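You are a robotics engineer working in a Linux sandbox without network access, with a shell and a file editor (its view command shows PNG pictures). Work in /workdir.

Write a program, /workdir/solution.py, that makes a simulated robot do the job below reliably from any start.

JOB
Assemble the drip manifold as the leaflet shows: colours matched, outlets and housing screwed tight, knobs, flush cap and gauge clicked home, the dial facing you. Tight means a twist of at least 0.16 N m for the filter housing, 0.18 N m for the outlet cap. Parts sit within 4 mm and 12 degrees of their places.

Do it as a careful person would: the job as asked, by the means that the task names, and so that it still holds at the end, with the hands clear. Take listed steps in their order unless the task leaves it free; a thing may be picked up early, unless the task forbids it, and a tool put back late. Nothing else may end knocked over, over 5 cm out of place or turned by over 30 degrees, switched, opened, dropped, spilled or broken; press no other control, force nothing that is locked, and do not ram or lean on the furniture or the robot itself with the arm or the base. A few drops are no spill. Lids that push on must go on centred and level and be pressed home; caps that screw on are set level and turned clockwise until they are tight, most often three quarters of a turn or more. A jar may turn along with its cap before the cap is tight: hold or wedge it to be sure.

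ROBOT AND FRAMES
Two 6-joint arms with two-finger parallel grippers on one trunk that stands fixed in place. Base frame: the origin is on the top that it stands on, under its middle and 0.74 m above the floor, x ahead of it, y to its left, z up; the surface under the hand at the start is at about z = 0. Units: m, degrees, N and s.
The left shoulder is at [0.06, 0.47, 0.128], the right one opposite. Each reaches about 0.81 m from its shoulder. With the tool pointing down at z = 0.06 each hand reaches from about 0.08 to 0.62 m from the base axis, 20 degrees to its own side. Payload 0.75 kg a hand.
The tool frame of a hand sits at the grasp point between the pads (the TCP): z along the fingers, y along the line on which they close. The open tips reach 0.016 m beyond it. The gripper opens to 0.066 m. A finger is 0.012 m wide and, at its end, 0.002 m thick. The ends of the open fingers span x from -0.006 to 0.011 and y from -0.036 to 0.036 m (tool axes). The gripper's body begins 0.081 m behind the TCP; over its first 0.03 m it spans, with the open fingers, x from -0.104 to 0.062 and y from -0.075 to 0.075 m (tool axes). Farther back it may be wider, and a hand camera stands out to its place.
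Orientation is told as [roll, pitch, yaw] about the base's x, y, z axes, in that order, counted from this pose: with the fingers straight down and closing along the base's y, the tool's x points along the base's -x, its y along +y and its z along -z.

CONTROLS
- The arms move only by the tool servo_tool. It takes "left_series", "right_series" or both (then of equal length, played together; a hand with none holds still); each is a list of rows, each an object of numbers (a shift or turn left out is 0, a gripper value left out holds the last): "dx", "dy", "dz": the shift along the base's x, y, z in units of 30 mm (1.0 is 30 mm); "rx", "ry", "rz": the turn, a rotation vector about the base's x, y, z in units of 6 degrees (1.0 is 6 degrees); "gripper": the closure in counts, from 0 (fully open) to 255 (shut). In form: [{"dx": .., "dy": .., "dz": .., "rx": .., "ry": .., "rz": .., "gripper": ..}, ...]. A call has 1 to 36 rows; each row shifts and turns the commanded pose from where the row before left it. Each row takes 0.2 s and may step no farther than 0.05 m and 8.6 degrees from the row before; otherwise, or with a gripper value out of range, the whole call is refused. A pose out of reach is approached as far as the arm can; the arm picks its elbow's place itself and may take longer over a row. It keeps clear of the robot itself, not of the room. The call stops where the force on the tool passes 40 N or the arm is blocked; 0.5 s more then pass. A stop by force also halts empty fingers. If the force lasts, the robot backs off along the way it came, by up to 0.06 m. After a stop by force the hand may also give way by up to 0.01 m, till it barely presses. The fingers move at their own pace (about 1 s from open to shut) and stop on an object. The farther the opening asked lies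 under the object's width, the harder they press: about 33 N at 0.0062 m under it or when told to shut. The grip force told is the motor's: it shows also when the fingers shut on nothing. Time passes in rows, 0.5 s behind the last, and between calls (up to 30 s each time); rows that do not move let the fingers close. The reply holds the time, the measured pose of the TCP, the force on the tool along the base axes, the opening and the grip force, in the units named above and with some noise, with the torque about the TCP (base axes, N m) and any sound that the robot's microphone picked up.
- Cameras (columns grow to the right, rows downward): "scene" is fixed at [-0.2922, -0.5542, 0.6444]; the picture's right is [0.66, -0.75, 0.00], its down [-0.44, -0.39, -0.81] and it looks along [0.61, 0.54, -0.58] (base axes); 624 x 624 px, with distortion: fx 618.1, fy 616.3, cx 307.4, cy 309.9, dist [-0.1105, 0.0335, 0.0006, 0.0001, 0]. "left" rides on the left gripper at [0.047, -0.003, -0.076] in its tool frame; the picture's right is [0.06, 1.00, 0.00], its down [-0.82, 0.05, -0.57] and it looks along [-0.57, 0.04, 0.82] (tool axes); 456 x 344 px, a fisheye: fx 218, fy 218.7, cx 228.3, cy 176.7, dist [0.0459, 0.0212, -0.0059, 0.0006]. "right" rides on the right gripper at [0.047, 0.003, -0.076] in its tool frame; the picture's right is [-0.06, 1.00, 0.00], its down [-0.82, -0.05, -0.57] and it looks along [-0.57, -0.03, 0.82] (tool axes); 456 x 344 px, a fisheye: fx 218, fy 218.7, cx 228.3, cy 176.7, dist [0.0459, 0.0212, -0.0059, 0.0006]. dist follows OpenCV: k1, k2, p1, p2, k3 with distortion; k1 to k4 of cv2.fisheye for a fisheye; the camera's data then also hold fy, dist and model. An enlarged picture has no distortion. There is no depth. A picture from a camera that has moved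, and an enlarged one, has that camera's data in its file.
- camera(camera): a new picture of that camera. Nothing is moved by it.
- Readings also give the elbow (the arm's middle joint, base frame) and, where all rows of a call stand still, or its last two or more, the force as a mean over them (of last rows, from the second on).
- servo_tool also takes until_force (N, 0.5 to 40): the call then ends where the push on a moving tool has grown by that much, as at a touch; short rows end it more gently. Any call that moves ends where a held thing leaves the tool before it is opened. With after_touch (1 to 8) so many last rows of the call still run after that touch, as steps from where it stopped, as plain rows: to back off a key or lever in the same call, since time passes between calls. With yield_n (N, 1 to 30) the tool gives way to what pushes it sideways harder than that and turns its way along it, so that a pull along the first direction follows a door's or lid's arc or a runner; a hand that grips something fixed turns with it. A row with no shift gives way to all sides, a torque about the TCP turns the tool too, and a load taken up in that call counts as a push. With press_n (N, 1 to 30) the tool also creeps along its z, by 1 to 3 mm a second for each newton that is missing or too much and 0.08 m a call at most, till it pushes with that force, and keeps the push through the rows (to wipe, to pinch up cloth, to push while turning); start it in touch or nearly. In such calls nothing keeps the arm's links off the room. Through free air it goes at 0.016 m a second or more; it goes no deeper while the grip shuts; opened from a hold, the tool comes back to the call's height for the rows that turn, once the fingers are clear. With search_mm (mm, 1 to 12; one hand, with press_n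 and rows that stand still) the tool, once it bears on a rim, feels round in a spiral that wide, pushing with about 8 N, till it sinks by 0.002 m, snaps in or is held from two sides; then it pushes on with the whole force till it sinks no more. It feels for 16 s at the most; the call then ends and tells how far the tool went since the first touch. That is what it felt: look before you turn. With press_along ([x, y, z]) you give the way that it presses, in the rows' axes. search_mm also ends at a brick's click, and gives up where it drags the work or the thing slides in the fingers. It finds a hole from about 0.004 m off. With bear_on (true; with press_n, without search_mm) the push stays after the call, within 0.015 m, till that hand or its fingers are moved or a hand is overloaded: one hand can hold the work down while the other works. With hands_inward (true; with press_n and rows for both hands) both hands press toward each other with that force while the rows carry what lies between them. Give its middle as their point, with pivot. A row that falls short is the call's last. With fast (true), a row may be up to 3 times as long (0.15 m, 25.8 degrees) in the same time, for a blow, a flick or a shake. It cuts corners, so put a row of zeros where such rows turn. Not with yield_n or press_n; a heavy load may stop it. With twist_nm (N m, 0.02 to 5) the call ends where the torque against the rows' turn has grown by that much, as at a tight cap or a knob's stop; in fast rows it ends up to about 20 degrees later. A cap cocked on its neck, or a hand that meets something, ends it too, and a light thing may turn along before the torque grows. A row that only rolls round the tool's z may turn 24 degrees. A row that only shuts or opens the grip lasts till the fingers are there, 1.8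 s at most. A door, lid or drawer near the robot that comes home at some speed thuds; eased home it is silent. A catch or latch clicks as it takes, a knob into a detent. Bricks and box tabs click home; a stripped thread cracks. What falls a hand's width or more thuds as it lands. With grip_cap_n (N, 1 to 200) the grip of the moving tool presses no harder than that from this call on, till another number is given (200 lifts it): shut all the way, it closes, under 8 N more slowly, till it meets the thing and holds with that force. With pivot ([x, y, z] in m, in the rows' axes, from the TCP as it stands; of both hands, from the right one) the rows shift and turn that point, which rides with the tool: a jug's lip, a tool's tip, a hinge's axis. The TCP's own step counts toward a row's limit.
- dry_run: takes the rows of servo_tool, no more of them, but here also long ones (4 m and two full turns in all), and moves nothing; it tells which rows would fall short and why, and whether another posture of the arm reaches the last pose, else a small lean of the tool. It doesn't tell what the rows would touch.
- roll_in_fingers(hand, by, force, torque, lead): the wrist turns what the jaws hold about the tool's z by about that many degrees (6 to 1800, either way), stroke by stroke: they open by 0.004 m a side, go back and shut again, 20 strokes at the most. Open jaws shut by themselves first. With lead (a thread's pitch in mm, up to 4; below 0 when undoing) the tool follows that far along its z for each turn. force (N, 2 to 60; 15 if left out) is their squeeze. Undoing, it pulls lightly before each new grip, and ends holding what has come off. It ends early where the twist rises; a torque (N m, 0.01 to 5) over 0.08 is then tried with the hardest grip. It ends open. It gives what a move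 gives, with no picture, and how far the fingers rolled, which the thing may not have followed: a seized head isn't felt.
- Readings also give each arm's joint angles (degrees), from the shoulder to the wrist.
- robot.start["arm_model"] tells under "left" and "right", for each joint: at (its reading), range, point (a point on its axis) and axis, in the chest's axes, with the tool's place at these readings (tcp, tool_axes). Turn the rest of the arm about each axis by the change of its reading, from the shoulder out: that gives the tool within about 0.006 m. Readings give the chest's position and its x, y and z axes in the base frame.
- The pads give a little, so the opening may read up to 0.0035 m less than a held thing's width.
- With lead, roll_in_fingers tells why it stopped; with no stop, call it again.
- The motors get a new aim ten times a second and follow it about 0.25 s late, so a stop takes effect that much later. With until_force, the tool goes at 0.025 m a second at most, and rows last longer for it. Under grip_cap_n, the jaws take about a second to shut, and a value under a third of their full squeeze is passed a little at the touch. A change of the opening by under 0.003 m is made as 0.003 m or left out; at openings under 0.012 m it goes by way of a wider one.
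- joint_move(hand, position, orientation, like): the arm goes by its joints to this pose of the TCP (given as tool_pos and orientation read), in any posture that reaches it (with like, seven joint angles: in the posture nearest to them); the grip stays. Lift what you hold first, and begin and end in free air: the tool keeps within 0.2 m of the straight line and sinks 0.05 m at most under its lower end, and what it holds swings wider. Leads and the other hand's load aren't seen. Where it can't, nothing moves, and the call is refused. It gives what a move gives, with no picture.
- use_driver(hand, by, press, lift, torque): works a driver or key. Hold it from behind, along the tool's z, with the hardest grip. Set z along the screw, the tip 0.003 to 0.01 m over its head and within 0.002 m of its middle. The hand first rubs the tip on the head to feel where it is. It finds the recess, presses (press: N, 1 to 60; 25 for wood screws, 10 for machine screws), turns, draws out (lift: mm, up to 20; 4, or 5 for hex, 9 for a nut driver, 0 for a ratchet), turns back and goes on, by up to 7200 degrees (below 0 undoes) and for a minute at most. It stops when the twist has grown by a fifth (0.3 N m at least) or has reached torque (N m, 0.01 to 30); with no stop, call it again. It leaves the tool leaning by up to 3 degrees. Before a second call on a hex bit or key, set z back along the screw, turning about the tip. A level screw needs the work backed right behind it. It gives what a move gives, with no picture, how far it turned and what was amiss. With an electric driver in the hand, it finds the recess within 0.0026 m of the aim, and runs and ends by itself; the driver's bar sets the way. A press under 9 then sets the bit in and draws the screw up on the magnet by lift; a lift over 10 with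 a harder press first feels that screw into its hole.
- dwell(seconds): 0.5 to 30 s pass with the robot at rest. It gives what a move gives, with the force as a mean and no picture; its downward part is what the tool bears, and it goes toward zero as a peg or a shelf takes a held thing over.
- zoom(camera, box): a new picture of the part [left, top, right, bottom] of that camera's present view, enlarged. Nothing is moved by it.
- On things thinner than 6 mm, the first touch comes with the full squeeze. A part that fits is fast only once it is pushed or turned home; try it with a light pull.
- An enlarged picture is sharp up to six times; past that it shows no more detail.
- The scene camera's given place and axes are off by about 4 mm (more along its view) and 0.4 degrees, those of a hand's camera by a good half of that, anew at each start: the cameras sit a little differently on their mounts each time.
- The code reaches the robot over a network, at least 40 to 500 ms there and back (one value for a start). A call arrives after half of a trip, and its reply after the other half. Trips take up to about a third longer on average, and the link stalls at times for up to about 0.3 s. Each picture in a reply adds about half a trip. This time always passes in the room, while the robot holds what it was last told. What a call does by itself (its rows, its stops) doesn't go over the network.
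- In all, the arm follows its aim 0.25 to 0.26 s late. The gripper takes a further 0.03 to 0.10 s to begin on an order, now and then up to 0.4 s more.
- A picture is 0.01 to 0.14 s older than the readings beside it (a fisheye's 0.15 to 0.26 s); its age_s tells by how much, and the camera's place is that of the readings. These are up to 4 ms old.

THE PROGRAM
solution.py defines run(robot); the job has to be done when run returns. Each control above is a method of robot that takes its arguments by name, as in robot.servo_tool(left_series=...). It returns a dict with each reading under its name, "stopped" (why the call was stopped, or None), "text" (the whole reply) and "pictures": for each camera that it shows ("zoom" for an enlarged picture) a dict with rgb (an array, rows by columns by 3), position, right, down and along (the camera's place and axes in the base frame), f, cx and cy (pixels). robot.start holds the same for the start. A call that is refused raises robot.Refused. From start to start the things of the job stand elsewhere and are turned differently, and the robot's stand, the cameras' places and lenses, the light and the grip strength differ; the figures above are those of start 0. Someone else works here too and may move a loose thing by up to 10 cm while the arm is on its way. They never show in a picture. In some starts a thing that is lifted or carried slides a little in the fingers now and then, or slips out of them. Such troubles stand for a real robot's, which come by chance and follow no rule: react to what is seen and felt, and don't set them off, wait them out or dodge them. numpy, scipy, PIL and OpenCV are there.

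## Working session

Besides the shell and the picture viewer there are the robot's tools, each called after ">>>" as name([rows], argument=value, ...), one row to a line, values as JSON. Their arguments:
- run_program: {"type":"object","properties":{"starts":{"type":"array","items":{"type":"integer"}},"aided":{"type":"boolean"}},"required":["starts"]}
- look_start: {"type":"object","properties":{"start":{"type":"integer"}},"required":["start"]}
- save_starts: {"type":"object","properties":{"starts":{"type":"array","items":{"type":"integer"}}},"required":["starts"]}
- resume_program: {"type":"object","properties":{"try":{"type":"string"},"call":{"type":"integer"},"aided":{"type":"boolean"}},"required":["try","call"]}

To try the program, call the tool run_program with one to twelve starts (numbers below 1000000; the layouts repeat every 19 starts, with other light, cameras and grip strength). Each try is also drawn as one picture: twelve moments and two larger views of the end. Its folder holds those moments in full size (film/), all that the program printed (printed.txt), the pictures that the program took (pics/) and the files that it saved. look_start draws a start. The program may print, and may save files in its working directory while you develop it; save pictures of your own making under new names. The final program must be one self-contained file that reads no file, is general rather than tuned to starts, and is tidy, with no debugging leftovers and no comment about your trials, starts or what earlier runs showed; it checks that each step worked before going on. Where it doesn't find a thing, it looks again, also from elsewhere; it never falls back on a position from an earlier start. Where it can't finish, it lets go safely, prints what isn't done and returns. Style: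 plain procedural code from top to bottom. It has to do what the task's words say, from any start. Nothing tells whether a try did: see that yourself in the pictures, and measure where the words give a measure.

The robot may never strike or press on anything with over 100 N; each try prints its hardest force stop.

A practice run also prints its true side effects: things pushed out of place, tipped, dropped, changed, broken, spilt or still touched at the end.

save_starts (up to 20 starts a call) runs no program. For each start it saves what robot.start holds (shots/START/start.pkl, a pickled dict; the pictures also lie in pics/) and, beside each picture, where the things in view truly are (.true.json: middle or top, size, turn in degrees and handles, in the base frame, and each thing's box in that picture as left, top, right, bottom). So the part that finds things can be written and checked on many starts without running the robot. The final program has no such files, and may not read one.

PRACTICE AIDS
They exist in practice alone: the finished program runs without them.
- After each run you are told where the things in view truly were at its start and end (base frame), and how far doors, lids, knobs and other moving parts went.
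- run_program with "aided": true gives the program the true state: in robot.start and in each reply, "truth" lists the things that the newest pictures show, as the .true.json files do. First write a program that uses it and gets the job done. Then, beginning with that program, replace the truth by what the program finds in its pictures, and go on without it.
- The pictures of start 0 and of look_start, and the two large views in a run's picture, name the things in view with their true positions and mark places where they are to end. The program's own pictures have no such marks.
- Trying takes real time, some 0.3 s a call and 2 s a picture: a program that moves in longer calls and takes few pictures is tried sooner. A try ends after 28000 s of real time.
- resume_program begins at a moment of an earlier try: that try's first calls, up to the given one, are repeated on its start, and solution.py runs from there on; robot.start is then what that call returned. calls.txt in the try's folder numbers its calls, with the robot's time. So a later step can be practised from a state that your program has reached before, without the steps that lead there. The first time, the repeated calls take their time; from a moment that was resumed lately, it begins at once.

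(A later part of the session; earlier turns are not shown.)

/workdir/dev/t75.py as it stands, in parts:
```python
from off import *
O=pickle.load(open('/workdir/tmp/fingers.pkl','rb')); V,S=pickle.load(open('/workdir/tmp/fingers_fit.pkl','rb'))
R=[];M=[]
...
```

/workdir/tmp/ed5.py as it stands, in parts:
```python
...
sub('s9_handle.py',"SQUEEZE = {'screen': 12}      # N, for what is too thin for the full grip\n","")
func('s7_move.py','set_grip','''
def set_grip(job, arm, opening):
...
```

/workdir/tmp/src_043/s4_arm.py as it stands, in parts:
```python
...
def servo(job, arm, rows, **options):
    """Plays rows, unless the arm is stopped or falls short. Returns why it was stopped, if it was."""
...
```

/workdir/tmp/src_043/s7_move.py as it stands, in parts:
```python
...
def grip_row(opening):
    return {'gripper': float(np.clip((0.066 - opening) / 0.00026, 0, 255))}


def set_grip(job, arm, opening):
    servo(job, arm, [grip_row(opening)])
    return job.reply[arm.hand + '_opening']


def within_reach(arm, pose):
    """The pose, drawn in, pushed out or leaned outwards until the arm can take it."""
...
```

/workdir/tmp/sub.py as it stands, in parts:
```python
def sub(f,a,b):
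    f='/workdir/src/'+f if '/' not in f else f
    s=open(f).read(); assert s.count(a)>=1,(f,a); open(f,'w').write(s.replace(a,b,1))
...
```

```bash
cd /workdir; python - <<'E'
import sys; sys.path.insert(0,'/workdir/tmp')
from sub import sub
sub('s7_move.py','''def set_grip(job, arm, opening):
    servo(job, arm, [grip_row(opening)])
    return''','''def set_grip(job, arm, opening):
    """Moves the fingers and tells their opening. A stop by force cancels the order, which is then given again."""
    for _ in range(3):
        if not servo(job, arm, [grip_row(opening)]):
            break
    return''')
E
grep -n -A7 "^def set_grip" src/s7_move.py; cat src/s1_math.py src/s2_vision.py src/s3_shapes.py | grep -v "#D$"
```

```text
59:def set_grip(job, arm, opening):
60-    """Moves the fingers and tells their opening. A stop by force cancels the order, which is then given again."""
61-    for _ in range(3):
62-        if not servo(job, arm, [grip_row(opening)]):
63-            break
64-    return job.reply[arm.hand + '_opening']
65-
66-
"""Assembles the drip manifold as its leaflet shows.

Every thing is described by a few rods and boxes. Their edges are matched with the hand cameras' pictures. That tells
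where the parts lie, how they sit in the fingers and, from the manifold, where the hands truly are.
Poses are 4x4 matrices in metres, in the base frame. Shapes are given in millimetres.
"""
from collections import namedtuple
from itertools import product

import cv2
import numpy as np
from numpy.linalg import inv, norm
from scipy.ndimage import map_coordinates
from scipy.optimize import least_squares, minimize
from scipy.spatial.transform import Rotation

MM = 0.001
DEG = np.pi / 180
HANDS = ('left', 'right')
UP, DOWN = (0, 0, 1), [0, 0, -1]


class Trouble(Exception):
    """A step did not work."""


class Record:
    """Named values."""

    def __init__(self, **values):
        vars(self).update(values)


# ---------------------------------------------------------------- poses

def unit(v):
    v = np.asarray(v, float)
    return v / (norm(v, axis=-1, keepdims=True) + 1e-15)


def shifted(x=0.0, y=0.0, z=0.0):
    pose = np.eye(4)
    pose[:3, 3] = x, y, z
    return pose


def turned(x=0.0, y=0.0, z=0.0):
    """The turn by a rotation vector."""
    pose = np.eye(4)
    pose[:3, :3] = cv2.Rodrigues(np.array([x, y, z], float))[0]
    return pose


def from_twist(twist):
    return shifted(*twist[:3]) @ turned(*twist[3:])


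def to_twist(pose):
    return np.r_[pose[:3, 3], Rotation.from_matrix(pose[:3, :3]).as_rotvec()]


def difference(goal, pose):
    """Shift and turn, along the base's axes, that take pose to goal."""
    return np.r_[goal[:3, 3] - pose[:3, 3], Rotation.from_matrix(goal[:3, :3] @ pose[:3, :3].T).as_rotvec()]


def is_near(pose, other, distance, angle):
    way = difference(pose, other)
    return norm(way[:3]) < distance and norm(way[3:]) < angle


def carry(pose, points):
    return np.asarray(points, float) @ pose[:3, :3].T + pose[:3, 3]


def moved_to(pose, point):
    return shifted(*(point - pose[:3, 3])) @ pose


def turned_about(frame, angle):
    """The turn about a frame's z that looks clockwise from above."""
    return frame @ turned(z=-angle) @ inv(frame)


def heading(vector):
    return np.arctan2(vector[1], vector[0])


def angle_between(a, b):
    return np.arccos(np.clip(unit(a) @ unit(b), -1, 1))


def aligning(a, b):
    """The least turn that lays direction a on direction b."""
    return turned(*unit(np.cross(a, b)) * angle_between(a, b))


def tilt_of(tool):
    """How far the fingers are from pointing straight down."""
    return np.arccos(np.clip(-tool[2, 2], -1, 1))


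def pointing(point, yaw, lean=0.0):
    """A tool pose with the fingers down, then leaned so that they point ahead, along the yaw."""
    return shifted(*point) @ turned(z=yaw) @ turned(y=np.pi - lean)


# ---------------------------------------------------------------- cameras

def project(pic, points):
    """Pixels of points that are given in the camera's frame."""
    points = np.asarray(points, float)
    if pic.get('model') == 'fisheye':
        off_axis = norm(points[..., :2], axis=-1) + 1e-12
        angle = np.arctan2(off_axis, points[..., 2])
        scale = angle * np.polyval([*pic['dist'][::-1], 1], angle ** 2) / off_axis
    else:
        scale = 1 / np.maximum(points[..., 2], 1e-4)
    return points[..., :2] * scale[..., None] * (pic['f'], pic.get('fy', pic['f'])) + (pic['cx'], pic['cy'])


def rays(pic, pixels):
    """Unit rays through pixels, in the camera's frame."""
    flat = (np.asarray(pixels, float) - (pic['cx'], pic['cy'])) / (pic['f'], pic.get('fy', pic['f']))
    if pic.get('model') != 'fisheye':
        return unit(np.concatenate([flat, np.ones_like(flat[..., :1])], -1))
    angle = bent = norm(flat, axis=-1, keepdims=True) + 1e-12
    for _ in range(8):
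        angle = bent / np.polyval([*pic['dist'][::-1], 1], angle ** 2)
    return np.concatenate([flat / bent * np.sin(angle), np.cos(angle)], -1)


def pixels_of(pic, points):
    return project(pic, carry(inv(pic['pose']), points))


def at_height(pic, pixels, z):
    """Where the rays through pixels meet a level plane."""
    eye, along = pic['pose'][:3, 3], rays(pic, pixels) @ pic['pose'][:3, :3].T
    return eye + along * ((z - eye[2]) / np.minimum(along[..., 2:], -1e-3))


def in_view(pic, pixels, margin=4):
    """Which pixels lie in the picture and beside the fingers."""
    height, width = pic['hidden'].shape
    inside = (pixels >= margin).all(-1) & (pixels < (width - margin, height - margin)).all(-1)
    u, v = np.clip(pixels.round().astype(int), 0, (width - 1, height - 1)).T
    return inside & ~pic['hidden'][v, u].T


def softened(pic, stride=1):
    """The picture, blurred for reading it at every so many pixels."""
    if stride not in pic['soft']:
        pic['soft'][stride] = cv2.GaussianBlur(pic['rgb'].astype(np.float32), (0, 0), 0.8 * stride)
    return pic['soft'][stride]


def colours_at(pic, pixels, stride=1):
    u, v = np.moveaxis(pixels.astype(np.float32), -1, 0)
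    return cv2.remap(softened(pic, stride), u, v, cv2.INTER_LINEAR, borderMode=cv2.BORDER_REPLICATE)


def contrast(step, mean):
    """A step of colour as one of brightness and two of hue. Shadows hardly change the hue, so it counts for more."""
    return step / (mean + 20) @ np.array([[1 / 3, 2.1, -1.2], [1 / 3, -2.1, -1.2], [1 / 3, 0, 2.4]], np.float32)


def along_step(found, wanted):
    """How much of a contrast is the wanted one. A slight step of brightness may be reversed by a shadow."""
    parts = found * unit(wanted)
    reversible = (abs(wanted[..., 0]) < 0.5) & (parts[..., 0] < 0)
    return parts.sum(-1) - 1.7 * parts[..., 0] * reversible


# ---------------------------------------------------------------- shapes and their edges

# A solid is the unit cylinder or the unit cube, mapped by its frame. Edges to be matched: t(op), b(ottom), s(ides).
Solid = namedtuple('Solid', 'round frame colour edges')


def rod(colour, radius, z0, z1, edges='', x=0, y=0):
    frame = shifted(x * MM, y * MM, (z0 + z1) / 2 * MM) @ np.diag([radius * MM, radius * MM, (z1 - z0) / 2 * MM, 1])
    return Solid(True, frame, np.array(colour, float), edges)


def box(colour, x0, x1, y0, y1, z0, z1, edges=''):
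    low, high = np.array([x0, y0, z0]) * MM, np.array([x1, y1, z1]) * MM
    return Solid(False, shifted(*(low + high) / 2) @ np.diag([*(high - low) / 2, 1]), np.array(colour, float), edges)


def placed(shape, pose):
    return [solid._replace(frame=pose @ solid.frame) for solid in shape]


def cast(solids, along, up):
    """Depth, shaded colour and number of the solid that each ray from the origin meets."""
    depth, colour, which = np.full(len(along), 9.0), np.zeros((len(along), 3)), np.full(len(along), -1)
    for number, solid in enumerate(solids):
        middle = solid.frame[:3, 3]
        beyond = middle @ middle - (solid.frame[:3, :3] ** 2).sum()
        near = np.flatnonzero(along @ middle > np.sqrt(beyond)) if beyond > 0 else np.arange(len(along))
        if not len(near):
            continue
        back = inv(solid.frame)
        eye, ray = back[:3, 3], along[near] @ back[:3, :3].T + 1e-12
        enter, leave = (-np.sign(ray) - eye) / ray, (np.sign(ray) - eye) / ray
        if solid.round:
            a, b = (ray[:, :2] ** 2).sum(1), ray[:, :2] @ eye[:2]
            square = b * b - a * (eye[:2] @ eye[:2] - 1)
            root = np.sqrt(np.maximum(square, 0))
            enter[:, 0] = enter[:, 1] = np.where(square > 0, (-b - root) / a, 9)
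            leave[:, 0] = leave[:, 1] = (root - b) / a
        face, far = enter.argmax(1), enter.max(1)
        hit = (far < leave.min(1)) & (far > 0) & (far < depth[near])
        near, far, ray, face = near[hit], far[hit], ray[hit], face[hit]
        normal = -np.sign(ray) * np.eye(3)[face]
        if solid.round:
            normal[face < 2, :2] = (eye + ray * far[:, None])[face < 2, :2]
        depth[near], which[near] = far, number
        colour[near] = solid.colour * (0.72 + 0.28 * unit(normal @ back[:3, :3]) @ up)[:, None]
    return depth, colour, which


def outline(solid, per_radian):
    """Points along a solid's edges as seen from the origin, and the edges' directions, on the unit solid."""
    counts = norm(solid.frame[:3, :3], axis=0) * per_radian / max(norm(solid.frame[:3, 3]), 0.05)
    points, tangents, lines = [np.zeros((0, 3))], [np.zeros((0, 3))], []
    for z, name in ((1, 't'), (-1, 'b')):
        if name in solid.edges and solid.round:
            around = np.linspace(0, 2 * np.pi, int(np.clip(6.3 * counts[0], 10, 160)), endpoint=False)
            points.append(np.c_[np.cos(around), np.sin(around), np.full(len(around), z)])
            tangents.append(np.c_[-np.sin(around), np.cos(around), 0 * around])
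        elif name in solid.edges:
            lines += [((0, -1, z), 0), ((0, 1, z), 0), ((-1, 0, z), 1), ((1, 0, z), 1)]
    if 's' in solid.edges and solid.round:
        eye = inv(solid.frame)[:2, 3]
        if norm(eye) > 1.2:
            sides = heading(eye) + np.arccos(1 / norm(eye)) * np.array([-1, 1])
            lines += [((np.cos(side), np.sin(side), 0), 2) for side in sides]
    elif 's' in solid.edges:
        lines += [((x, y, 0), 2) for x in (-1, 1) for y in (-1, 1)]
    for middle, axis in lines:
        count = int(np.clip(2 * counts[axis], 2, 120))
        tangents.append(np.tile(np.eye(3)[axis], (count, 1)))
        points.append(middle + tangents[-1] * ((np.arange(count)[:, None] + 0.5) / count * 2 - 1))
    return np.vstack(points), np.vstack(tangents)


def normals_of(pic, points, tangents):
    along = unit(project(pic, points + 1e-4 * unit(tangents)) - project(pic, points))
    return np.c_[-along[:, 1], along[:, 0]]


def visible_edges(pic, shape, pose, backdrop, spacing=4):
    """The edges that the picture should show: points in the shape's frame, normals in the picture, colour steps."""
    to_camera = inv(pic['pose'])
    solids = placed(shape, to_camera @ pose)
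    outlines = [outline(solid, pic['f'] / spacing) for solid in solids]
    owner = np.concatenate([np.full(len(points), number) for number, (points, _) in enumerate(outlines)])
    points = np.vstack([carry(solid.frame, points) for solid, (points, _) in zip(solids, outlines)])
    tangents = np.vstack([tangents @ solid.frame[:3, :3].T for solid, (_, tangents) in zip(solids, outlines)])
    keep = (points[:, 2] > 0.02) & in_view(pic, project(pic, points))
    points, tangents, owner = points[keep], tangents[keep], owner[keep]
    pixels, normals = project(pic, points), normals_of(pic, points, tangents)
    beside = rays(pic, np.vstack([pixels + normals * off for off in (0.7, -0.7, 2.2, -2.2)]))
    depth, colour, which = cast(solids + placed(backdrop, to_camera), beside, to_camera[:3, 2])
    depth, colour, which = depth.reshape(4, -1), colour.reshape(4, -1, 3), which.reshape(4, -1)
    steps = contrast(colour[0] - colour[1], colour[:2].mean(0))
    keep = (which[:2] == owner).any(0) & (which[:2] == which[2:]).all(0) & (which >= 0).all(0)
    keep &= (depth[:2].min(0) > norm(points, axis=1) * (1 - 14 / pic['f']) - MM) & (norm(steps, axis=1) > 0.12)
    return Record(points=carry(inv(to_camera @ pose), points[keep]), normals=normals[keep], steps=steps[keep])


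def seek_edges(pic, pixels, edges, reach):
    """How far along its normal each edge is found, and how clearly."""
    stride = int(np.ceil(reach / 8))
    offsets = np.arange(-np.ceil(reach / stride) - 2, np.ceil(reach / stride) + 3) * stride
    grid = pixels[:, None] + edges.normals[:, None] * offsets[:, None]
    sideways = edges.normals[:, None, ::-1] * (1.2, -1.2) * stride
    profile = sum(colours_at(pic, grid + side * sideways, stride) for side in (-1, 0, 1)) / 3
    slope = contrast(profile[:, 2:] - profile[:, :-2], profile[:, 1:-1])
    clarity = along_step(slope, edges.steps[:, None])
    rise = clarity * (profile[:, 1:-1].mean(2) + 20)
    clarity = clarity * np.clip(clarity / (norm(slope, axis=2) + 1e-6), 0, 1) ** 2
    peak = (rise[:, 1:-1] >= rise[:, 2:]) & (rise[:, 1:-1] > rise[:, :-2])
    clarity = np.where(peak, np.minimum(clarity[:, 1:-1], 0.6 * norm(edges.steps, axis=1)[:, None]), 0)
    rows, best = np.arange(len(pixels)), (clarity * np.exp(-0.7 * (offsets[2:-2] / reach) ** 2)).argmax(1)
    before, top, after = rise[rows, best], rise[rows, best + 1], rise[rows, best + 2]
    between = np.clip(0.5 * (before - after) / np.minimum(before - 2 * top + after, -1e-6), -0.5, 0.5)
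    return offsets[2:-2][best] + between * stride, np.clip((clarity[rows, best] - 0.025) / 0.1, 0, 1)


def fit_shape(pic, shape, pose, backdrop, doubt, reaches=(8, 6, 4, 3), guess=None):
    """Moves a pose, within its covariance (of a twist in its own frame), until the edges lie on the picture's."""
    twist = np.zeros(6) if guess is None else to_twist(inv(pose) @ guess)
    prior, to_camera = inv(doubt), inv(pic['pose'])
    for turn, reach in enumerate(reaches):
        if turn % 2 == 0:
            edges = visible_edges(pic, shape, pose @ from_twist(twist), backdrop)
        if len(edges.points) < 10:
            return Record(pose=pose, twist=np.zeros(6), doubt=doubt, match=0.0, count=0, middle=np.zeros(3))
        pixels = pixels_of(pic, carry(pose @ from_twist(twist), edges.points))
        offsets, clarity = seek_edges(pic, pixels, edges, reach)
        found = pixels + edges.normals * offsets[:, None]
        for width in reach * np.array([1, 0.6, 0.4, 0.3]):
            frame = to_camera @ pose @ from_twist(twist)
            points = carry(frame, edges.points)
            pixels = project(pic, points)
            miss = ((found - pixels) * edges.normals).sum(1)
            slopes = np.stack([((project(pic, points + 1e-5 * axis) - pixels) * edges.normals).sum(1) / 1e-5
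                               for axis in frame[:3, :3].T], 1)
            slopes = np.c_[slopes, np.cross(edges.points, slopes)]
            weights = clarity / (1 + (miss / width) ** 2) ** 2 / 4
            knowledge = slopes.T @ (slopes * weights[:, None]) + prior
            step = np.linalg.solve(knowledge, slopes.T @ (weights * miss) - prior @ twist)
            twist = to_twist(from_twist(twist) @ from_twist(step))
    matched = (clarity > 0.05) & (abs(miss) < max(1.5, 0.4 * reach))
    return Record(pose=pose @ from_twist(twist), twist=twist, doubt=inv(knowledge), match=matched.mean(),
                  count=int(matched.sum()), middle=edges.points.mean(0))


def best_shift(pic, shape, pose, backdrop, reach, stride=2):
    """The shift in the picture, up to reach pixels, at which a shape's edges match best, and how well they do."""
    edges = visible_edges(pic, shape, pose, backdrop, 2 * stride)
    if len(edges.points) < 10:
        return np.zeros(2), 0.0
    image = softened(pic, stride)
    slopes = np.dstack([contrast(cv2.Sobel(image, -1, *order), image) for order in ((1, 0), (0, 1))]) * (stride / 4)
    count = int(reach / stride)
    span = count * stride
    slopes = np.pad(slopes, ((span, span), (span, span), (0, 0)))
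    pixels = pixels_of(pic, carry(pose, edges.points)).round().astype(int)
    some = np.linspace(0, len(pixels) - 1, min(len(pixels), 250)).astype(int)
    score = 0
    for (u, v), normal, step in zip(pixels[some], edges.normals[some], edges.steps[some]):
        window = slopes[v:v + 2 * span + 1:stride, u:u + 2 * span + 1:stride]
        rise = along_step(window[..., :3] * normal[0] + window[..., 3:] * normal[1], step)
        score = score + np.clip(rise, 0, 0.25) * (rise ** 2 / (np.einsum('ijk,ijk->ij', window, window) + 1e-9)) ** 2
    row, column = np.unravel_index(score.argmax(), score.shape)
    return (np.array([column, row]) - count) * stride, score.max() / len(some)


def find_shape(pic, shape, pose, backdrop, doubt):
    """Fits a shape, after a search for it that is as wide as its covariance calls for."""
    points = visible_edges(pic, shape, pose, backdrop).points
    guess, reaches = pose, (6, 4, 3, 3)
    if len(points) >= 10:
        lever = np.c_[np.eye(3), np.cross(np.eye(3), points.mean(0)).T]
        distance = norm(carry(pose, points.mean(0)) - pic['pose'][:3, 3])
        blur = np.sqrt(np.trace(lever @ doubt @ lever.T) / 2) * pic['f'] / distance
        if blur > 2.5:
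            shift, _ = best_shift(pic, shape, pose, backdrop, min(4 * blur, 90), 2 if blur < 14 else 3)
            pixel = pixels_of(pic, carry(pose, points)).mean(0)
            guess = pic['pose'] @ aligning(rays(pic, pixel), rays(pic, pixel + shift)) @ inv(pic['pose']) @ pose
            reaches = (12, 8, 6, 5, 4, 3)
    return fit_shape(pic, shape, pose, backdrop, doubt, reaches, guess)


def spread(shifts, turns, frame=np.eye(4)):
    """A twist's covariance, from standard deviations (mm, degrees) along the axes of a frame and about them."""
    lever = np.kron(np.eye(2), frame[:3, :3])
    lever[:3, 3:] = np.cross(frame[:3, 3], frame[:3, :3].T).T
    lever = lever * np.r_[np.broadcast_to(shifts, 3) * MM, np.broadcast_to(turns, 3) * DEG]
    return lever @ lever.T


# ---------------------------------------------------------------- the things

GREY, BLACK, HOLE, WHITE = (100, 103, 108), (30, 32, 34), (11, 11, 13), (163, 166, 166)
BRASS, WOOD, CLEAR, STEEL = (155, 125, 38), (165, 127, 84), (126, 147, 160), (140, 140, 143)
BOARD, TABLE, MIRROR = (138, 134, 112), (116, 140, 119), (100, 120, 103)
COLOURS = {'green': (48, 100, 62), 'orange': (165, 92, 37), 'blue': (37, 73, 128), 'red': (130, 33, 39)}
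GROUND = [box(TABLE, -2000, 2000, -2000, 2000, -10, 0)]

# The manifold's frame lies on the table under the first outlet: x away from the robot, y to its left.
LINES = (0, -64, -128, -192)
VALVE_X, LABEL_X, RAIL_X, PORT_Y, FILTER_Y, BOARD_TOP = -45.2, -70, 43, 60, 124, 18.2


def manifold_shape(labels):
    shape = [box(BOARD, -82, 58, -240, 184, 0, BOARD_TOP), box(BLACK, 33.2, 52.5, -220, 28, 18, 42.3, 'ts')]
    pipe = [rod(GREY, 16.5, -215, 170), rod(GREY, 19, -236, -215), rod(BRASS, 18, 170, 196, 'tbs')]
    shape += placed(pipe, shifted(z=37.5 * MM) @ turned(x=-np.pi / 2))
    for y, label in zip(LINES, labels):
        shape += [box(COLOURS[label], LABEL_X - 8.5, LABEL_X + 8.5, y - 24, y + 24, 18, BOARD_TOP + 0.05, 't'),
                  rod(GREY, 16, 37, 63, y=y), rod((120, 123, 130), 13.35, 63, 78, 't', y=y),
                  rod((45, 46, 50), 8.4, 78, 78.05, 't', y=y), box(GREY, VALVE_X, 0, y - 7, y + 7, 24, 40),
                  rod(GREY, 11, 18, 47, 't', VALVE_X, y), rod(BRASS, 3.3, 47, 56, 'tbs', VALVE_X, y),
                  box(HOLE, RAIL_X - 2.6, RAIL_X + 2.6, y - 7.4, y + 7.4, 42.3, 42.35, 't')]
    shape += [rod(GREY, 11.7, 37, 70.7, y=PORT_Y), rod((45, 95, 170), 10, 70.7, 72.2, 't', y=PORT_Y),
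              rod(BLACK, 6.4, 72.2, 72.25, 't', y=PORT_Y), rod(BLACK, 24, 18, 62.4, 'ts', y=FILTER_Y),
              rod(BLACK, 19, 62.4, 74.2, 'ts', y=FILTER_Y), rod(HOLE, 13.45, 74.2, 74.25, 't', y=FILTER_Y)]
    return shape + [box(BLACK, -24, 24, y - 5, y + 5, 18, 40.5) for y in (88, -32, -160)]


# The gauge's case sits crosswise on its stem. The markers stand loosely in their rack and lean a little.
CASE = shifted(z=45 * MM) @ turned(y=np.pi / 2)
LEANS = [shifted(z=17 * MM) @ turned(y=lean * DEG) @ shifted(z=-12 * MM) for lean in (3, 1.5, 4.5, 6, 0, -2, -4, -6)]
RACK_SLOTS = [shifted(x * MM) for x in (-69, -23, 23, 69)]


def part_shape(kind, colour=None):
    """A part as it stands in the manifold, with the origin at its lower end."""
    tint = COLOURS.get(colour)
    if kind == 'knob':
        return [rod((120, 124, 124), 12.1, 0, 14.7, 'bs'), rod((190, 193, 193), 12.1, 14.7, 15, 't')]
    if kind == 'insert':
        return [rod(tint, 7.4, 0, 16.3, 'bs'), rod(tint, 12.5, 16.3, 24.2, 'tbs')]
    if kind == 'cap':
        return [rod(BLACK, 18, 0, 23, 'tbs'), rod(BLACK, 3, 23, 42, 'ts')]
    if kind == 'screen':
        return [rod(WHITE, 13, 0, 8.5, 'tbs'), rod(GREY, 12.8, 8.5, 50, 's'), rod(WHITE, 13, 50, 58, 'tbs'),
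                rod(BLACK, 8.5, 58, 58.05, 't')]
    if kind == 'housing':
        return [rod(BLACK, 27, 0, 18, 'tbs'), rod(CLEAR, 23.1, 18, 59.3, 'ts'), rod(CLEAR, 4.9, 59.3, 69, 'ts')]
    if kind == 'flush cap':
        return [rod(BRASS, 11, 0, 15, 'tbs')]
    if kind == 'gauge':
        case = [rod(WHITE, 22, -10.2, -10, 'b'), rod(MIRROR, 22, -10, 10), rod(STEEL, 22, 10, 10.2, 't')]
        stem = [rod(BRASS, 5.8, 0, 15, 'bs'), rod(BRASS, 10, 15, 25, 'bs')]
        return stem + placed(case, CASE)
    if kind == 'stand':
        return [box(WOOD, -28, 28, -28, 28, 0, 18, 't'), rod(BLACK, 6.6, 18, 18.05, 't')]
    if kind == 'rack':
        return [box(WOOD, -95, 95, -25.3, 25.3, 0, 28, 't')]
    flag = [box(tint, -2, 2, -22, 22, 74.5, 95.5, 's'), box(tint, -2, 2, -16.5, 16.5, 69, 101, 'tb')]
    corners = [rod(tint, 5.5, -2, 2, 'tbs', -z, y) for z in (74.5, 95.5) for y in (-16.5, 16.5)]
    return [box(tint, -2, 2, -7, 7, 0, 69, 'bs')] + flag + placed(corners, turned(y=np.pi / 2))
```

```bash
cd /workdir; cat src/s5_sight.py src/s6_find.py | grep -v "#D$"
```

```text
# ---------------------------------------------------------------- looking

# A finger as the hulls of its blade and its knuckle: z, half its width, and its inner and outer face (mm).
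FINGER = [[(17, 6.8, -0.7, 3.5), (-40, 19.5, 1, 24), (-62, 19.5, 3, 24)],
          [(-34, 15, 4, 33), (-40, 21, 4, 35), (-52, 22, 4, 35), (-90, 16, 4, 38)]]

FINGER_EDGE = [(14, 45, -10), (9, 33, 16), (-1.3, 33, 16), (-7.6, 34, -10)]      # its outline when it is wide open


def finger_hulls(opening):
    return [np.array([(x * width, side * (opening / 2 / MM + face), z) for z, width, *faces in hull
                      for face in faces for x in (-1, 1)]) * MM for hull in FINGER for side in (-1, 1)]


def place_picture(job, arm, pic):
    """Gives a picture its camera's best known pose and marks what the fingers hide."""
    mount = true_mount(arm, job.errors)
    pic['tool'] = true_tool(arm, pic['reading'], job.errors)
    pic['pose'] = pic['tool'] @ mount
    hidden = np.zeros(pic['rgb'].shape[:2], np.uint8)
    for hull in finger_hulls(pic['opening']):
        points = carry(inv(mount), np.vstack([(hull[:, None] * share + hull * (1 - share)).reshape(-1, 3)
                                              for share in (0.25, 0.5)]))
        corners = np.clip(project(pic, points[points[:, 2] > 0.004]), -3000, 3000).astype(np.int32)
        cv2.fillConvexPoly(hidden, cv2.convexHull(corners), 1)
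    if pic.get('model') == 'fisheye':
        rows, columns = np.indices(hidden.shape)
        hidden[np.hypot(columns - pic['cx'], rows - pic['cy']) > 0.545 * hidden.shape[1]] = 1
    pic['hidden'] = cv2.dilate(hidden, np.ones((5, 5), np.uint8)) > 0


def take_picture(job, arm, middle=None, radius=None):
    """The hand camera's whole view, or an enlarged part that holds a ball."""
    if middle is None:
        pic = dict(job.robot.camera(camera=arm.hand)['pictures'][arm.hand])
    else:
        seen = carry(inv(tool_pose(job, arm) @ true_mount(arm, job.errors)), middle)
        half = np.clip(arm.lens['f'] * np.arctan(radius / norm(seen)), 38, 170)
        centre = np.clip(project(arm.lens, seen), half, np.array(arm.lens['size']) - half)
        corners = np.r_[centre - half, centre + half].tolist()
        pic = dict(job.robot.zoom(camera=arm.hand, box=corners)['pictures']['zoom'])
        pic.update(cx=pic['cx'] - 0.5, cy=pic['cy'] - 0.5)
    pic.update(reading=camera_reading(pic) @ inv(arm.mount), opening=job.reply[arm.hand + '_opening'], soft={})
    place_picture(job, arm, pic)
    return pic


def whole_shape(job, thing):
    """A thing's solids, with those of whatever sits in it."""
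    return thing.shape + [solid for part in job.things if part.base is thing for solid in placed(part.shape, part.pose)]


def solids_of(job, things):
    return [solid for thing in things for solid in placed(thing.shape, pose_of(job, thing))]


def backdrop_for(job, but):
    """The solids of everything known, except one thing and whatever sits in it."""
    return GROUND + solids_of(job, [thing for thing in job.things + [job.board] if but not in (thing, thing.base)])


def pose_of(job, thing):
    """Things that are held, or that sit in something, ride with what carries them."""
    if thing is job.board:
        return true_board(job.errors)
    if thing.arm:
        return tool_pose(job, thing.arm) @ thing.pose
    return pose_of(job, thing.base) @ thing.pose if thing.base else thing.pose


def sight_board(job, arm, pic, least=22):
    """Corrects the filter by the manifold's edges in a picture. Tells whether enough of them were found."""
    def seen(errors):
        return inv(true_tool(arm, pic['reading'], errors) @ true_mount(arm, errors)) @ true_board(errors)

    back = inv(seen(job.errors))
    slopes = np.array([to_twist(back @ seen(job.errors + step)) for step in np.eye(len(job.errors)) * 1e-6]).T / 1e-6
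    doubt = slopes @ job.doubt @ slopes.T
    fit = find_shape(pic, whole_shape(job, job.board), true_board(job.errors), backdrop_for(job, job.board), doubt)
    surprise = np.sqrt(fit.twist @ inv(doubt) @ fit.twist)
    if fit.match < 0.43 or fit.count < least or surprise > min(fit.count / 5, 9):
        return False
    gain = job.doubt @ slopes.T @ inv(doubt)
    for _ in range(3):
        job.errors = job.errors + gain @ to_twist(inv(pic['pose'] @ seen(job.errors)) @ fit.pose)
    job.doubt = job.doubt - gain @ (doubt - fit.doubt) @ gain.T
    passing = slice(arm.errors + 15, arm.errors + 21)
    job.doubt[passing, passing] += np.diag(ARM_DOUBT[15:] ** 2) / 10
    place_picture(job, arm, pic)
    return True


def sight_fingers(job, arm, pics):
    """Corrects the filter by the open fingers, which are all that stays the same in the pictures of several views."""
    def misses(shift):
        pixels = project(arm.lens, carry(inv(true_mount(arm, job.errors) @ shifted(*shift * MM)), edge))
        return map_coordinates(inside, 4 * pixels.T[::-1] + 1.5, order=1, mode='nearest') / 4

    green = np.median([pic['rgb'][..., 1] for pic in pics], axis=0)
    level = (np.percentile(green[110:260, 110:350], 15) + np.median(green[110:260, 190:270])) / 2
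    dark = (cv2.resize(green, None, fx=4, fy=4) < level).astype(np.uint8)
    inside = cv2.distanceTransform(dark, cv2.DIST_L2, 5) - cv2.distanceTransform(1 - dark, cv2.DIST_L2, 5)
    edge = np.vstack([np.linspace(*ends, 8)[1:-1] * (1, side, 1) * MM
                      for ends in zip(FINGER_EDGE, FINGER_EDGE[1:]) for side in (-1, 1)])
    fit, own = least_squares(misses, np.zeros(3), loss='soft_l1', f_scale=0.5), slice(arm.errors + 9, arm.errors + 12)
    if np.median(abs(fit.fun)) < 0.8:
        gain = job.doubt[:, own] @ inv(job.doubt[own, own] + np.eye(3) * (0.4 * MM) ** 2)
        job.errors, job.doubt = job.errors + gain @ fit.x * MM, job.doubt - gain @ job.doubt[own]


def allow_for_sliding(job, shift=0.0015, turn=0.25 * DEG):
    """The manifold is loose, so it may have moved a little whenever it was touched."""
    job.doubt[:3, :3] += np.diag([shift, shift, turn]) ** 2


def sight_board_again(job, arm, pic):
    """Finds the manifold in a whole picture, also if it has been pushed, unless the fingers hide nearly all of it."""
    if len(visible_edges(pic, job.board.shape, true_board(job.errors), backdrop_for(job, job.board)).points) < 50:
        return
    for shift in (0, 0.008, 0.03):
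        allow_for_sliding(job, shift, 3 * shift)
        if sight_board(job, arm, pic, 100 if shift else 22):
            return
    job.lost = True
    raise Trouble('the manifold is not where it was')



# ---------------------------------------------------------------- finding things

PALETTE = dict(COLOURS, table=TABLE, board=BOARD, wood=WOOD, brass=BRASS, white=WHITE, clear=CLEAR)
SORTS = list(PALETTE) + ['black', 'unseen']
TABLE_SIDE = 0.56


def chroma(colours):
    logs = np.log(np.asarray(colours, np.float32) + 8)
    return logs[..., ::2] - logs[..., 1:2]


def sorts_of(colours):
    """The number, in SORTS, of each colour."""
    sorts = ((chroma(colours)[..., None, :] - chroma(list(PALETTE.values()))) ** 2).sum(-1).argmin(-1)
    return np.where(np.max(colours, -1) < 58, SORTS.index('black'), sorts)


def over_table(points):
    return (abs(points[..., 1]) < TABLE_SIDE) & (points[..., 0] > -0.08) & (points[..., 0] < 0.68)


def sort_pixels(arm, pic):
    """Sorts a picture's pixels by colour. The table's colour makes up for the light and the camera's cast."""
    if 'sorts' not in pic:
        pixels = np.argwhere(~pic['hidden'][::6, ::6])[:, ::-1] * 6
        colours = softened(pic)[pixels[:, 1], pixels[:, 0]][over_table(at_height(pic, pixels, 0))]
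        tones = chroma(colours)
        greenish = (norm(tones - chroma(TABLE / arm.gain), axis=1) < 0.15) & (colours[:, 1] > 60)
        if greenish.sum() > 200:
            arm.gain = TABLE / np.median(colours[greenish], axis=0)
        pic['sorts'] = np.where(pic['hidden'], SORTS.index('unseen'), sorts_of(softened(pic) * arm.gain))
    return pic['sorts']


def vivid(arm, pic):
    """For each of the four colours, the pixels of its hue, even where white print thins it."""
    sort_pixels(arm, pic)
    tones, hues = chroma(softened(pic) * arm.gain), unit(chroma(list(COLOURS.values())))
    return (unit(tones) @ hues.T > 0.92) & ((norm(tones, axis=2) > 0.3) & ~pic['hidden'])[..., None]


AKIN = np.eye(len(SORTS))
for one, other in (('white', 'clear'), ('white', 'board'), ('brass', 'wood'), ('orange', 'wood'), ('blue', 'clear'),
                   ('green', 'black'), ('blue', 'black'), ('red', 'black'), ('clear', 'white'), ('wood', 'board'),
                   ('red', 'wood'), ('red', 'orange'), ('wood', 'orange'), ('wood', 'brass'), ('table', 'white')):
    AKIN[SORTS.index(one), SORTS.index(other)] = 0.6
CUBE = np.array([(x, y, z) for x in (-1, 1) for y in (-1, 1) for z in (-1, 1)])


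def likeness(pic, shape, pose):
    """How well the sorted pixels agree with a shape at a pose, and how much of the shape is in view."""
    solids = placed(shape, inv(pic['pose']) @ pose)
    corners = np.vstack([carry(solid.frame, CUBE) for solid in solids])
    if corners[:, 2].min() < 0.01:
        return 0.0, 0.0
    corners = np.clip(project(pic, corners), -200, 650)
    low, size = corners.min(0), np.ptp(corners, axis=0) + 1
    low, size = low - 0.12 * size.min(), size + 0.24 * size.min()
    pixels = low + size * np.indices((30, 30)).reshape(2, -1).T / 29
    seen = in_view(pic, pixels, 0)
    if seen.sum() < 50:
        return 0.0, 0.0
    which = cast(solids, rays(pic, pixels), np.zeros(3))[2]
    inside = which[seen] >= 0
    if inside.sum() < 10:
        return 0.0, 0.0
    u, v = np.minimum(pixels[seen].round().astype(int), np.array(pic['sorts'].shape[::-1]) - 1).T
    found, wanted = pic['sorts'][v, u], sorts_of([solid.colour for solid in shape])
    agreeing = AKIN[wanted[which[seen]], found][inside].sum()
    stray = (found[~inside, None] == wanted[wanted != SORTS.index('table')]).any(1).sum()
    return agreeing / (inside.sum() + stray), inside.sum() / (which >= 0).sum()


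def resting(shape, pose):
    """The pose, raised or lowered until the shape just touches the table."""
    lows = [solid.frame[2, 3] - abs(solid.frame[2, 2]) - (norm if solid.round else np.sum)(abs(solid.frame[2, :2]))
            for solid in placed(shape, pose)]
    return shifted(z=-min(lows)) @ pose


# For each kind of thing: the colours that it is sought by, and the tilts in which it can rest, the usual one first.
KINDS = {'knob': (['white'], (0, 90)), 'insert': (list(COLOURS), (0, 75, 180)), 'cap': (['black'], (0, 90)),
         'screen': (['white', 'clear'], (0, 90)), 'housing': (['clear', 'white'], (96, 0)),
         'flush cap': (['brass'], (0, 90)), 'gauge': (['brass', 'white'], (-90,)), 'marker': (list(COLOURS), (90,)),
         'stand': (['wood'], (0,)), 'rack': (['wood'], (0,))}
ROUND = ('knob', 'insert', 'cap', 'screen', 'housing', 'flush cap')


def new_thing(kind, colour, pose, base=None):
    """A thing's pose is told from the arm that holds it, else from the base that it sits in, else from the robot."""
    return Record(kind=kind, colour=colour, shape=part_shape(kind, colour), pose=pose, arm=None, base=base, trust=1.0,
                  moves=0, flipped=False)


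def is_loose(thing):
    return not (thing.arm or thing.base)


def is_upright(pose):
    return pose[2, 2] > 0.9


def is_on_end(thing):
    return thing.kind in ROUND and abs(thing.pose[2, 2]) > 0.9


def middle_of(job, thing):
    points = shape_points(thing.shape)
    return carry(pose_of(job, thing), (points.min(0) + points.max(0)) / 2)


def guesses_for(pic, sort, pixel, area):
    """Things, in each way that they can rest, whose parts of that colour would show as this patch."""
    for kind, (sought_by, tilts) in KINDS.items():
        if sort not in sought_by:
            continue
        colour = sort if sort in COLOURS else None
        shape = part_shape(kind, colour)
        own = [solid for solid in shape if AKIN[sorts_of(solid.colour), SORTS.index(sort)]]
        sizes = np.array([np.sort(norm(solid.frame[:3, :3], axis=0))[1:].prod() * 4 for solid in own])
        middle = np.average([solid.frame[:3, 3] for solid in own], axis=0, weights=sizes)
        for tilt in tilts:
            yaws = range(0, 180, 20) if sort == 'wood' else [0] if tilt in (0, 180) else range(0, 360, 30)
            poses = [resting(shape, turned(z=yaw * DEG) @ turned(y=tilt * DEG)) for yaw in yaws]
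            spot = at_height(pic, pixel, carry(poses[0], middle)[2])
            if 0.12 < area * (norm(spot - pic['pose'][:3, 3]) / pic['f']) ** 2 / sizes.sum() < 2.6:
                poses = [shifted(*spot - carry(pose, middle)) @ pose for pose in poses]
                yield new_thing(kind, colour, max(poses, key=lambda pose: likeness(pic, shape, pose)[0]))


def climb(job, pics, thing, sizes=(1, 0.5, 0.25)):
    """Slides and turns a thing on the table, in ever smaller steps, while its likeness in some pictures grows."""
    def score(pose):
        return sum(likeness(pic, thing.shape, pose)[0] for pic in pics)

    best, steps = score(thing.pose), np.vstack([np.eye(3), -np.eye(3)])
    for size in sizes:
        for x, y, yaw in (steps[steps[:, 2] == 0] if is_on_end(thing) else steps) * size * (4 * MM, 4 * MM, 10 * DEG):
            move = shifted(x, y) @ turned_about(shifted(*middle_of(job, thing)), yaw)
            for _ in range(4):
                value = score(move @ thing.pose)
                if value <= best:
                    break
                best, thing.pose = value, move @ thing.pose
    return best


def blot_out(pic, solids, margin):
    """Marks as unseen what some solids cover."""
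    grid = np.indices(pic['sorts'].shape)[::-1, 1::3, 1::3]
    if 'rays' not in pic:
        pic['rays'] = rays(pic, grid.reshape(2, -1).T)
    covered = cast(placed(solids, inv(pic['pose'])), pic['rays'], np.zeros(3))[2] >= 0
    covered = cv2.resize(covered.reshape(grid.shape[1:]).astype(np.uint8), pic['sorts'].shape[::-1])
    pic['hidden'] = pic['hidden'] | (cv2.dilate(covered, np.ones((2 * margin + 1,) * 2, np.uint8)) > 0)


def bare_table(job, arm, pic):
    """A picture's sorted pixels, with everything marked as unseen that can't be a loose thing."""
    pic = dict(pic, sorts=sort_pixels(arm, pic))
    pixels = np.moveaxis(np.indices(pic['sorts'].shape)[::-1], 0, -1)
    pic['hidden'] = cv2.dilate(pic['hidden'].astype(np.uint8), np.ones((13, 13), np.uint8)) > 0
    pic['hidden'] |= ~over_table(at_height(pic, pixels, 0.01))
    seated = [thing for thing in job.things if not is_loose(thing)]
    blot_out(pic, job.fixtures + solids_of(job, [job.board] + seated), 4)
    return pic


def candidates_in(job, pic, sorts=('wood', 'brass', 'black', 'white', 'clear', *COLOURS)):
    """Things that the coloured patches of a picture may be."""
    found = []
    for sort in sorts:
        mask = ((pic['sorts'] == SORTS.index(sort)) & ~pic['hidden']).astype(np.uint8)
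        _, _, stats, centres = cv2.connectedComponentsWithStats(cv2.morphologyEx(mask, cv2.MORPH_OPEN, np.ones((3, 3))))
        for area, centre in zip(stats[1:, cv2.CC_STAT_AREA], centres[1:]):
            guesses = [(likeness(pic, guess.shape, guess.pose)[0], guess)
                       for guess in guesses_for(pic, sort, centre, area)]
            found += [guess for value, guess in sorted(guesses, key=lambda pair: -pair[0])[:4] if value > 0.25]
    for guess in found:
        climb(job, [pic], guess)
    return found


def trust_in(job, pic, thing):
    """A thing's likeness, weighed by how well it is seen, by its size and by how usual its tilt and its place are."""
    value, seen = likeness(pic, thing.shape, thing.pose)
    if value < 0.45 or seen < 0.6:
        return 0.0
    middle = middle_of(job, thing)
    grain = norm(middle - pic['pose'][:3, 3]) / pic['f'] / MM
    usual = abs(thing.pose[2, 2] - np.cos(KINDS[thing.kind][1][0] * DEG)) < 0.3
    at_edge = abs(middle[1]) > TABLE_SIDE - 0.05
    size = norm(np.ptp(shape_points(thing.shape), axis=0))
    return (value + 0.12 * usual - 0.25 * at_edge + 0.15 * np.log(size / 0.035) - 0.4 * (1 - seen)
            - 0.15 * max(grain - 0.5, 0))


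def overlap(one, other):
    """Whether two loose things would have to be in the same space."""
    solids = placed(one.shape, one.pose), placed(other.shape, other.pose)
    cores = [np.vstack([carry(solid.frame, 0.4 * CUBE) for solid in own]) for own in solids]
    return clearance(cores[0], solids[1]) < 0 or clearance(cores[1], solids[0]) < 0


def scan(job, arm, pic):
    """Brings the list of loose things up to date with a picture."""
    pic = bare_table(job, arm, pic)
    doubted = []
    for thing in [thing for thing in job.things if is_loose(thing)]:
        if likeness(pic, thing.shape, thing.pose)[1] > 0.6:
            again = new_thing(thing.kind, thing.colour, thing.pose)
            if climb(job, [pic], again) > 0.75 and thing.trust > max(0.7, trust_in(job, pic, again) - 0.1):
                blot_out(pic, placed(again.shape, again.pose), 2)
            else:
                doubted.append((thing, again))
    found, accepted = candidates_in(job, pic) + [again for _, again in doubted], []
    while found:
        for guess in found:
            guess.trust = trust_in(job, pic, guess)
        found = sorted([guess for guess in found if guess.trust > 0.4], key=lambda guess: guess.trust)
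        if found:
            accepted.append(found.pop())
            blot_out(pic, placed(accepted[-1].shape, accepted[-1].pose), 2)
            found = [guess for guess in found if not overlap(guess, accepted[-1])]
    for thing, again in doubted:
        value, seen = likeness(pic, again.shape, again.pose)
        if value < 0.25 and seen > 0.6 and thing.kind not in ('stand', 'rack'):
            job.things.remove(thing)
    for guess in accepted:
        take_in(job, guess)


def take_in(job, guess):
    """Adds a finding to the known things, unless a better one stands against it."""
    rivals = [thing for thing in job.things if is_loose(thing) and overlap(thing, guess)]
    if any(thing.trust > guess.trust for thing in rivals):
        return
    same = [thing for thing in rivals if (thing.kind, thing.colour) == (guess.kind, guess.colour)][:1]
    job.things = [thing for thing in job.things if thing not in rivals or thing in same]
    if same:
        axes = same[0].pose[:3, 2], guess.pose[:3, 2]
        if guess.kind in ROUND and axes[0] @ axes[1] > 0.9:      # its spin doesn't show, so it is kept as it was
            guess.pose = moved_to(aligning(*axes) @ same[0].pose, guess.pose[:3, 3])
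        same[0].pose, same[0].trust = guess.pose, guess.trust
    else:
        job.things.append(guess)


def refine(job, pic, thing, shift=3.0):
    """Lays a resting thing's edges on the picture's. Tells how well they match."""
    pose = pose_of(job, thing)
    level = inv(pose) @ shifted(*middle_of(job, thing))
    doubt = spread((shift, shift, 1.5), (0.7, 0.7, 0.01 if is_on_end(thing) else 6), level)
    fit = find_shape(pic, whole_shape(job, thing), pose, backdrop_for(job, thing), doubt)
    if fit.match > 0.3:
        thing.pose = thing.pose @ from_twist(fit.twist)
    return fit.match
```

```bash
cd /workdir; cat src/sa_survey.py | grep -v "#D$"
```

```text
# ---------------------------------------------------------------- getting to know the table

# Views for the left hand, mirrored for the right: x, y, z (m), yaw and lean (degrees).
BOARD_VIEWS = [(0.33, 0.03, 0.22, 0, 0), (0.38, 0.12, 0.19, -90, 0), (0.32, 0.1, 0.18, -45, 25),
               (0.36, 0.1, 0.19, 50, 0)]
SPARE_VIEWS = [(0.38, 0.08, 0.2, 0, 0), (0.28, 0.05, 0.22, -20, 10), (0.36, 0.2, 0.22, -30, 0)]
TABLE_VIEWS = [(0.44, 0.38, 0.2, 0, -10), (0.38, 0.5, 0.2, -30, -25), (0.32, 0.5, 0.2, -30, -15),
               (0.32, 0.44, 0.2, 0, -25), (0.26, 0.36, 0.2, -30, -25), (0.2, 0.28, 0.2, 30, -25),
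               (0.15, 0.28, 0.2, 0, -15), (0.2, 0.2, 0.2, 30, -25), (0.15, 0.06, 0.2, 0, -25)]


def view_pose(arm, x, y, z, yaw, lean):
    return within_reach(arm, pointing((x, y * arm.side, z), yaw * arm.side * DEG, lean * DEG))


def view_from(job, arm, *view):
    make_way(job, arm)
    travel(job, arm, view_pose(arm, *view), 0.066)
    pic = take_picture(job, arm)
    return pic


def find_labels(job, arm, pic):
    """Finds the manifold roughly, by its row of four coloured labels, and reads their colours."""
    masks = np.dstack([vivid(arm, pic), sort_pixels(arm, pic) == SORTS.index('board')]).astype(np.float32)
    cell, best = 0.004, (0, None, None)
    grid = np.moveaxis(np.mgrid[0.15:0.6:cell, -0.5:0.45:cell, BOARD_TOP * MM:1:1], 0, -1)[:, :, 0]
    for yaw in np.arange(-24, 25, 2) * DEG:
        u, v = np.moveaxis(pixels_of(pic, carry(turned(z=yaw), grid)).astype(np.float32), -1, 0)
        shares = np.array([cv2.blur(cv2.remap(mask, u, v, cv2.INTER_NEAREST), (13, 5))
                           for mask in masks.transpose(2, 0, 1)])
        labels = np.array([np.roll(shares[:-1], round(-y * MM / cell), 2) for y in LINES])
        beside = sum(np.roll(shares[-1], round(-y * MM / cell), 1) for y in (PORT_Y, FILTER_Y))
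        score = np.sqrt(labels.max(0).clip(0)).sum(0) + np.sqrt(labels.max(1).clip(0)).sum(0) + beside
        row, column = np.unravel_index(score.argmax(), score.shape)
        if score[row, column] > best[0]:
            origin = carry(turned(z=yaw), grid[row, column] - (LABEL_X * MM, 0, 0))
            best = score[row, column], np.r_[origin[:2], yaw], labels[:, :, row, column]
    _, pose, shares = best
    if pose is None or shares.max(1).min() < 0.15 or len(set(shares.argmax(1))) < len(LINES):
        return False
    job.labels = [list(COLOURS)[number] for number in shares.argmax(1)]
    job.board.shape = manifold_shape(job.labels)
    job.errors[:3] = pose
    job.doubt[:3], job.doubt[:, :3] = 0, 0
    job.doubt[:3, :3] = np.diag([0.02, 0.02, 4 * DEG]) ** 2
    return True


def find_leaflet(job, views):
    """The leaflet behind the manifold: the leaning sheet that best covers the white pixels and none of the table's."""
    eyes, along, white = [], [], []
    for arm, pic in views:
        pixels = np.indices(pic['hidden'].shape)[::-1, ::5, ::5].reshape(2, -1).T
        sorts, spots = sort_pixels(arm, pic)[pixels[:, 1], pixels[:, 0]], at_height(pic, pixels, 0)
        telling = (sorts == SORTS.index('white')) & (abs(spots[:, 1]) < 0.5) & (spots[:, 0] < 0.8)
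        telling = (telling | (sorts == SORTS.index('table'))) & (spots[:, 0] > job.errors[0] + 0.075)
        along.append(spots[telling] - pic['pose'][:3, 3])
        eyes.append(np.tile(pic['pose'][:3, 3], (telling.sum(), 1)))
        white.append(sorts[telling] == SORTS.index('white'))
    eyes, along, white = np.vstack(eyes), np.vstack(along), np.concatenate(white)

    def sheet(values):
        x, y, yaw, tilt = values * (0.01, 0.01, DEG, 3 * DEG)
        return true_board(job.errors) @ shifted(0.12 + x, y - 0.05) @ turned(z=yaw) @ turned(y=30 * DEG + tilt)

    def misfit(values):
        back = inv(sheet(values))
        eye, ray = carry(back, eyes), along @ back[:3, :3].T
        hit = eye - ray * (eye[:, :1] / np.maximum(ray[:, :1], 1e-6))
        inside = np.minimum(0.213 - abs(hit[:, 1]), 0.15 - abs(hit[:, 2] - 0.15))
        return np.tanh(inside / 0.003) @ np.where(white, -1, 1) + values @ values

    pose = sheet(minimize(misfit, np.zeros(4), method='Powell', options={'xtol': 0.02}).x)
    prop = placed([box(WHITE, 50, 250, -220, 220, 0, 60)], shifted(*pose[:3, 3]) @ turned(z=heading(pose[:, 0])))
    return placed([box(WHITE, -3, 5, -220, 220, 0, 300)], pose) + prop


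def find_rack(job, views):
    """The markers' rack: the long wooden block that best agrees with all pictures. Its x points away from the robot."""
    pics = [bare_table(job, arm, pic) for arm, pic in views]
    racks = [guess for pic in pics for guess in candidates_in(job, pic, ['wood']) if guess.kind == 'rack']
    if not racks:
        return None
    rack = max(racks, key=lambda guess: sum(np.prod(likeness(pic, guess.shape, guess.pose)) for pic in pics))
    pics = [pic for pic in pics if likeness(pic, rack.shape, rack.pose)[1] > 0.3]
    rack.trust = 1 + climb(job, pics, rack, (3, 2, 1, 0.5, 0.25)) / max(len(pics), 1)
    rack.pose = rack.pose @ turned(z=np.pi * (rack.pose[0, 0] < 0))
    return rack


def markers_in(arm, pic, rack):
    """The markers that a picture shows in the rack's slots."""
    pixels = np.argwhere(~pic['hidden'][::2, ::2])[:, ::-1] * 2
    poses = [slot @ LEANS[0] for slot in RACK_SLOTS]
    flags = [placed(part_shape('marker', 'red'), inv(pic['pose']) @ rack.pose @ pose)[1] for pose in poses]
    which, hues = cast(flags, rays(pic, pixels), np.zeros(3))[2], vivid(arm, pic)[pixels[:, 1], pixels[:, 0]]
    hues &= (sort_pixels(arm, pic)[pixels[:, 1], pixels[:, 0]] != SORTS.index('wood'))[:, None]
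    shares = np.array([hues[which == slot].sum(0) / max((which == slot).sum(), 100) for slot in range(len(flags))])
    return [new_thing('marker', colour, poses[share.argmax()], rack)
            for colour, share in zip(COLOURS, shares.T) if share.max() > 0.3]


def find_markers(job, views):
    """Finds the rack, then looks at the markers' faces for their colours and exact places. Tells if all are there."""
    job.things = [thing for thing in job.things if thing.kind != 'rack' and thing.base in (None, job.board)]
    others, rack = list(job.things), find_rack(job, views)
    if not rack:
        return False
    job.rack_spot, arm = rack.pose[:3, 3], min(job.arms, key=lambda arm: norm(arm.shoulder - rack.pose[:3, 3]))
    for back, height in ((0.06, 0.2), (0.1, 0.19), (0.02, 0.22)):
        make_way(job, arm)
        travel(job, arm, within_reach(arm, rack.pose @ pointing((-back, 0, height), 0, 10 * DEG)), 0.066)
        pic = take_picture(job, arm, carry(rack.pose, (0, 0, 0.06)), 0.11)
        job.things = others + [rack] + markers_in(arm, pic, rack)
        match = refine(job, pic, rack, 5)
        if match > 0.3 and {thing.colour for thing in job.things if thing.kind == 'marker'} == set(COLOURS):
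            return True
    return False


def survey(job, aside):
    """Calibrates both arms on the manifold and finds everything that is on the table."""
    views, job.things = [], []
    for arm in job.arms:
        sightings = 0
        for view in np.add(BOARD_VIEWS + SPARE_VIEWS, (aside, aside, 0, 0, 0)):
            views.append((arm, view_from(job, arm, *view)))
            if job.labels or find_labels(job, *views[-1]):
                sightings += sight_board(job, *views[-1], 45)
            if sightings == len(BOARD_VIEWS):
                break
        if sightings < 2:
            job.labels = None
            raise Trouble('the manifold was not found')
        views += [(arm, view_from(job, arm, *view)) for view in np.add(TABLE_VIEWS, (0, aside, 0, 0, 0))]
        sight_fingers(job, arm, [pic for seer, pic in views if seer is arm])
    for arm, pic in views:
        place_picture(job, arm, pic)
    job.fixtures = own_parts(job) + find_leaflet(job, views)
    if not find_markers(job, views):
        raise Trouble('the rack with the markers was not found')
    for arm, pic in views:
        scan(job, arm, pic)


def get_to_know(job):
    """Surveys the table, from other viewpoints if need be."""
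    for aside in (0, 0.03, -0.03):
        try:
            return survey(job, aside)
        except Trouble as trouble:
            print('%s; looking again' % trouble)
    raise Trouble('the things of the job were not found')


def own_parts(job):
    """The robot's post and the feet of its arms. An arm keeps clear of its foot by its own, wrong, readings."""
    solids = [rod(GREY, 54, 0, 50), rod(BLACK, 44, 50, 125)]
    solids += placed([rod(BLACK, 26, 0, 400)], shifted(z=0.1) @ turned(y=-20 * DEG))
    for arm in job.arms:
        foot = shifted(*arm.shoulder[:2])
        beside = foot @ pointing((0.15, 0, 0.04), 0)
        error = max(beside[0, 3] - reading_for(job, arm, beside)[0, 3], 0) / MM
        solids += placed([rod(BLACK, 114 + error, 0, 78), rod(BLACK, 49, 78, 135)], foot)
    return solids


def new_job(robot):
    return Record(robot=robot, reply=robot.start, heard='', arms=[new_arm(robot.start, hand) for hand in HANDS],
                  errors=np.zeros(45), doubt=np.diag(np.r_[1, 1, 1, ARM_DOUBT, ARM_DOUBT] ** 2), labels=None,
                  board=Record(shape=[], base=None), lost=False, things=[], fixtures=[], places=[], aim=None,
                  failures=0, last_seen=np.zeros(3), rack_spot=np.zeros(3))
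```

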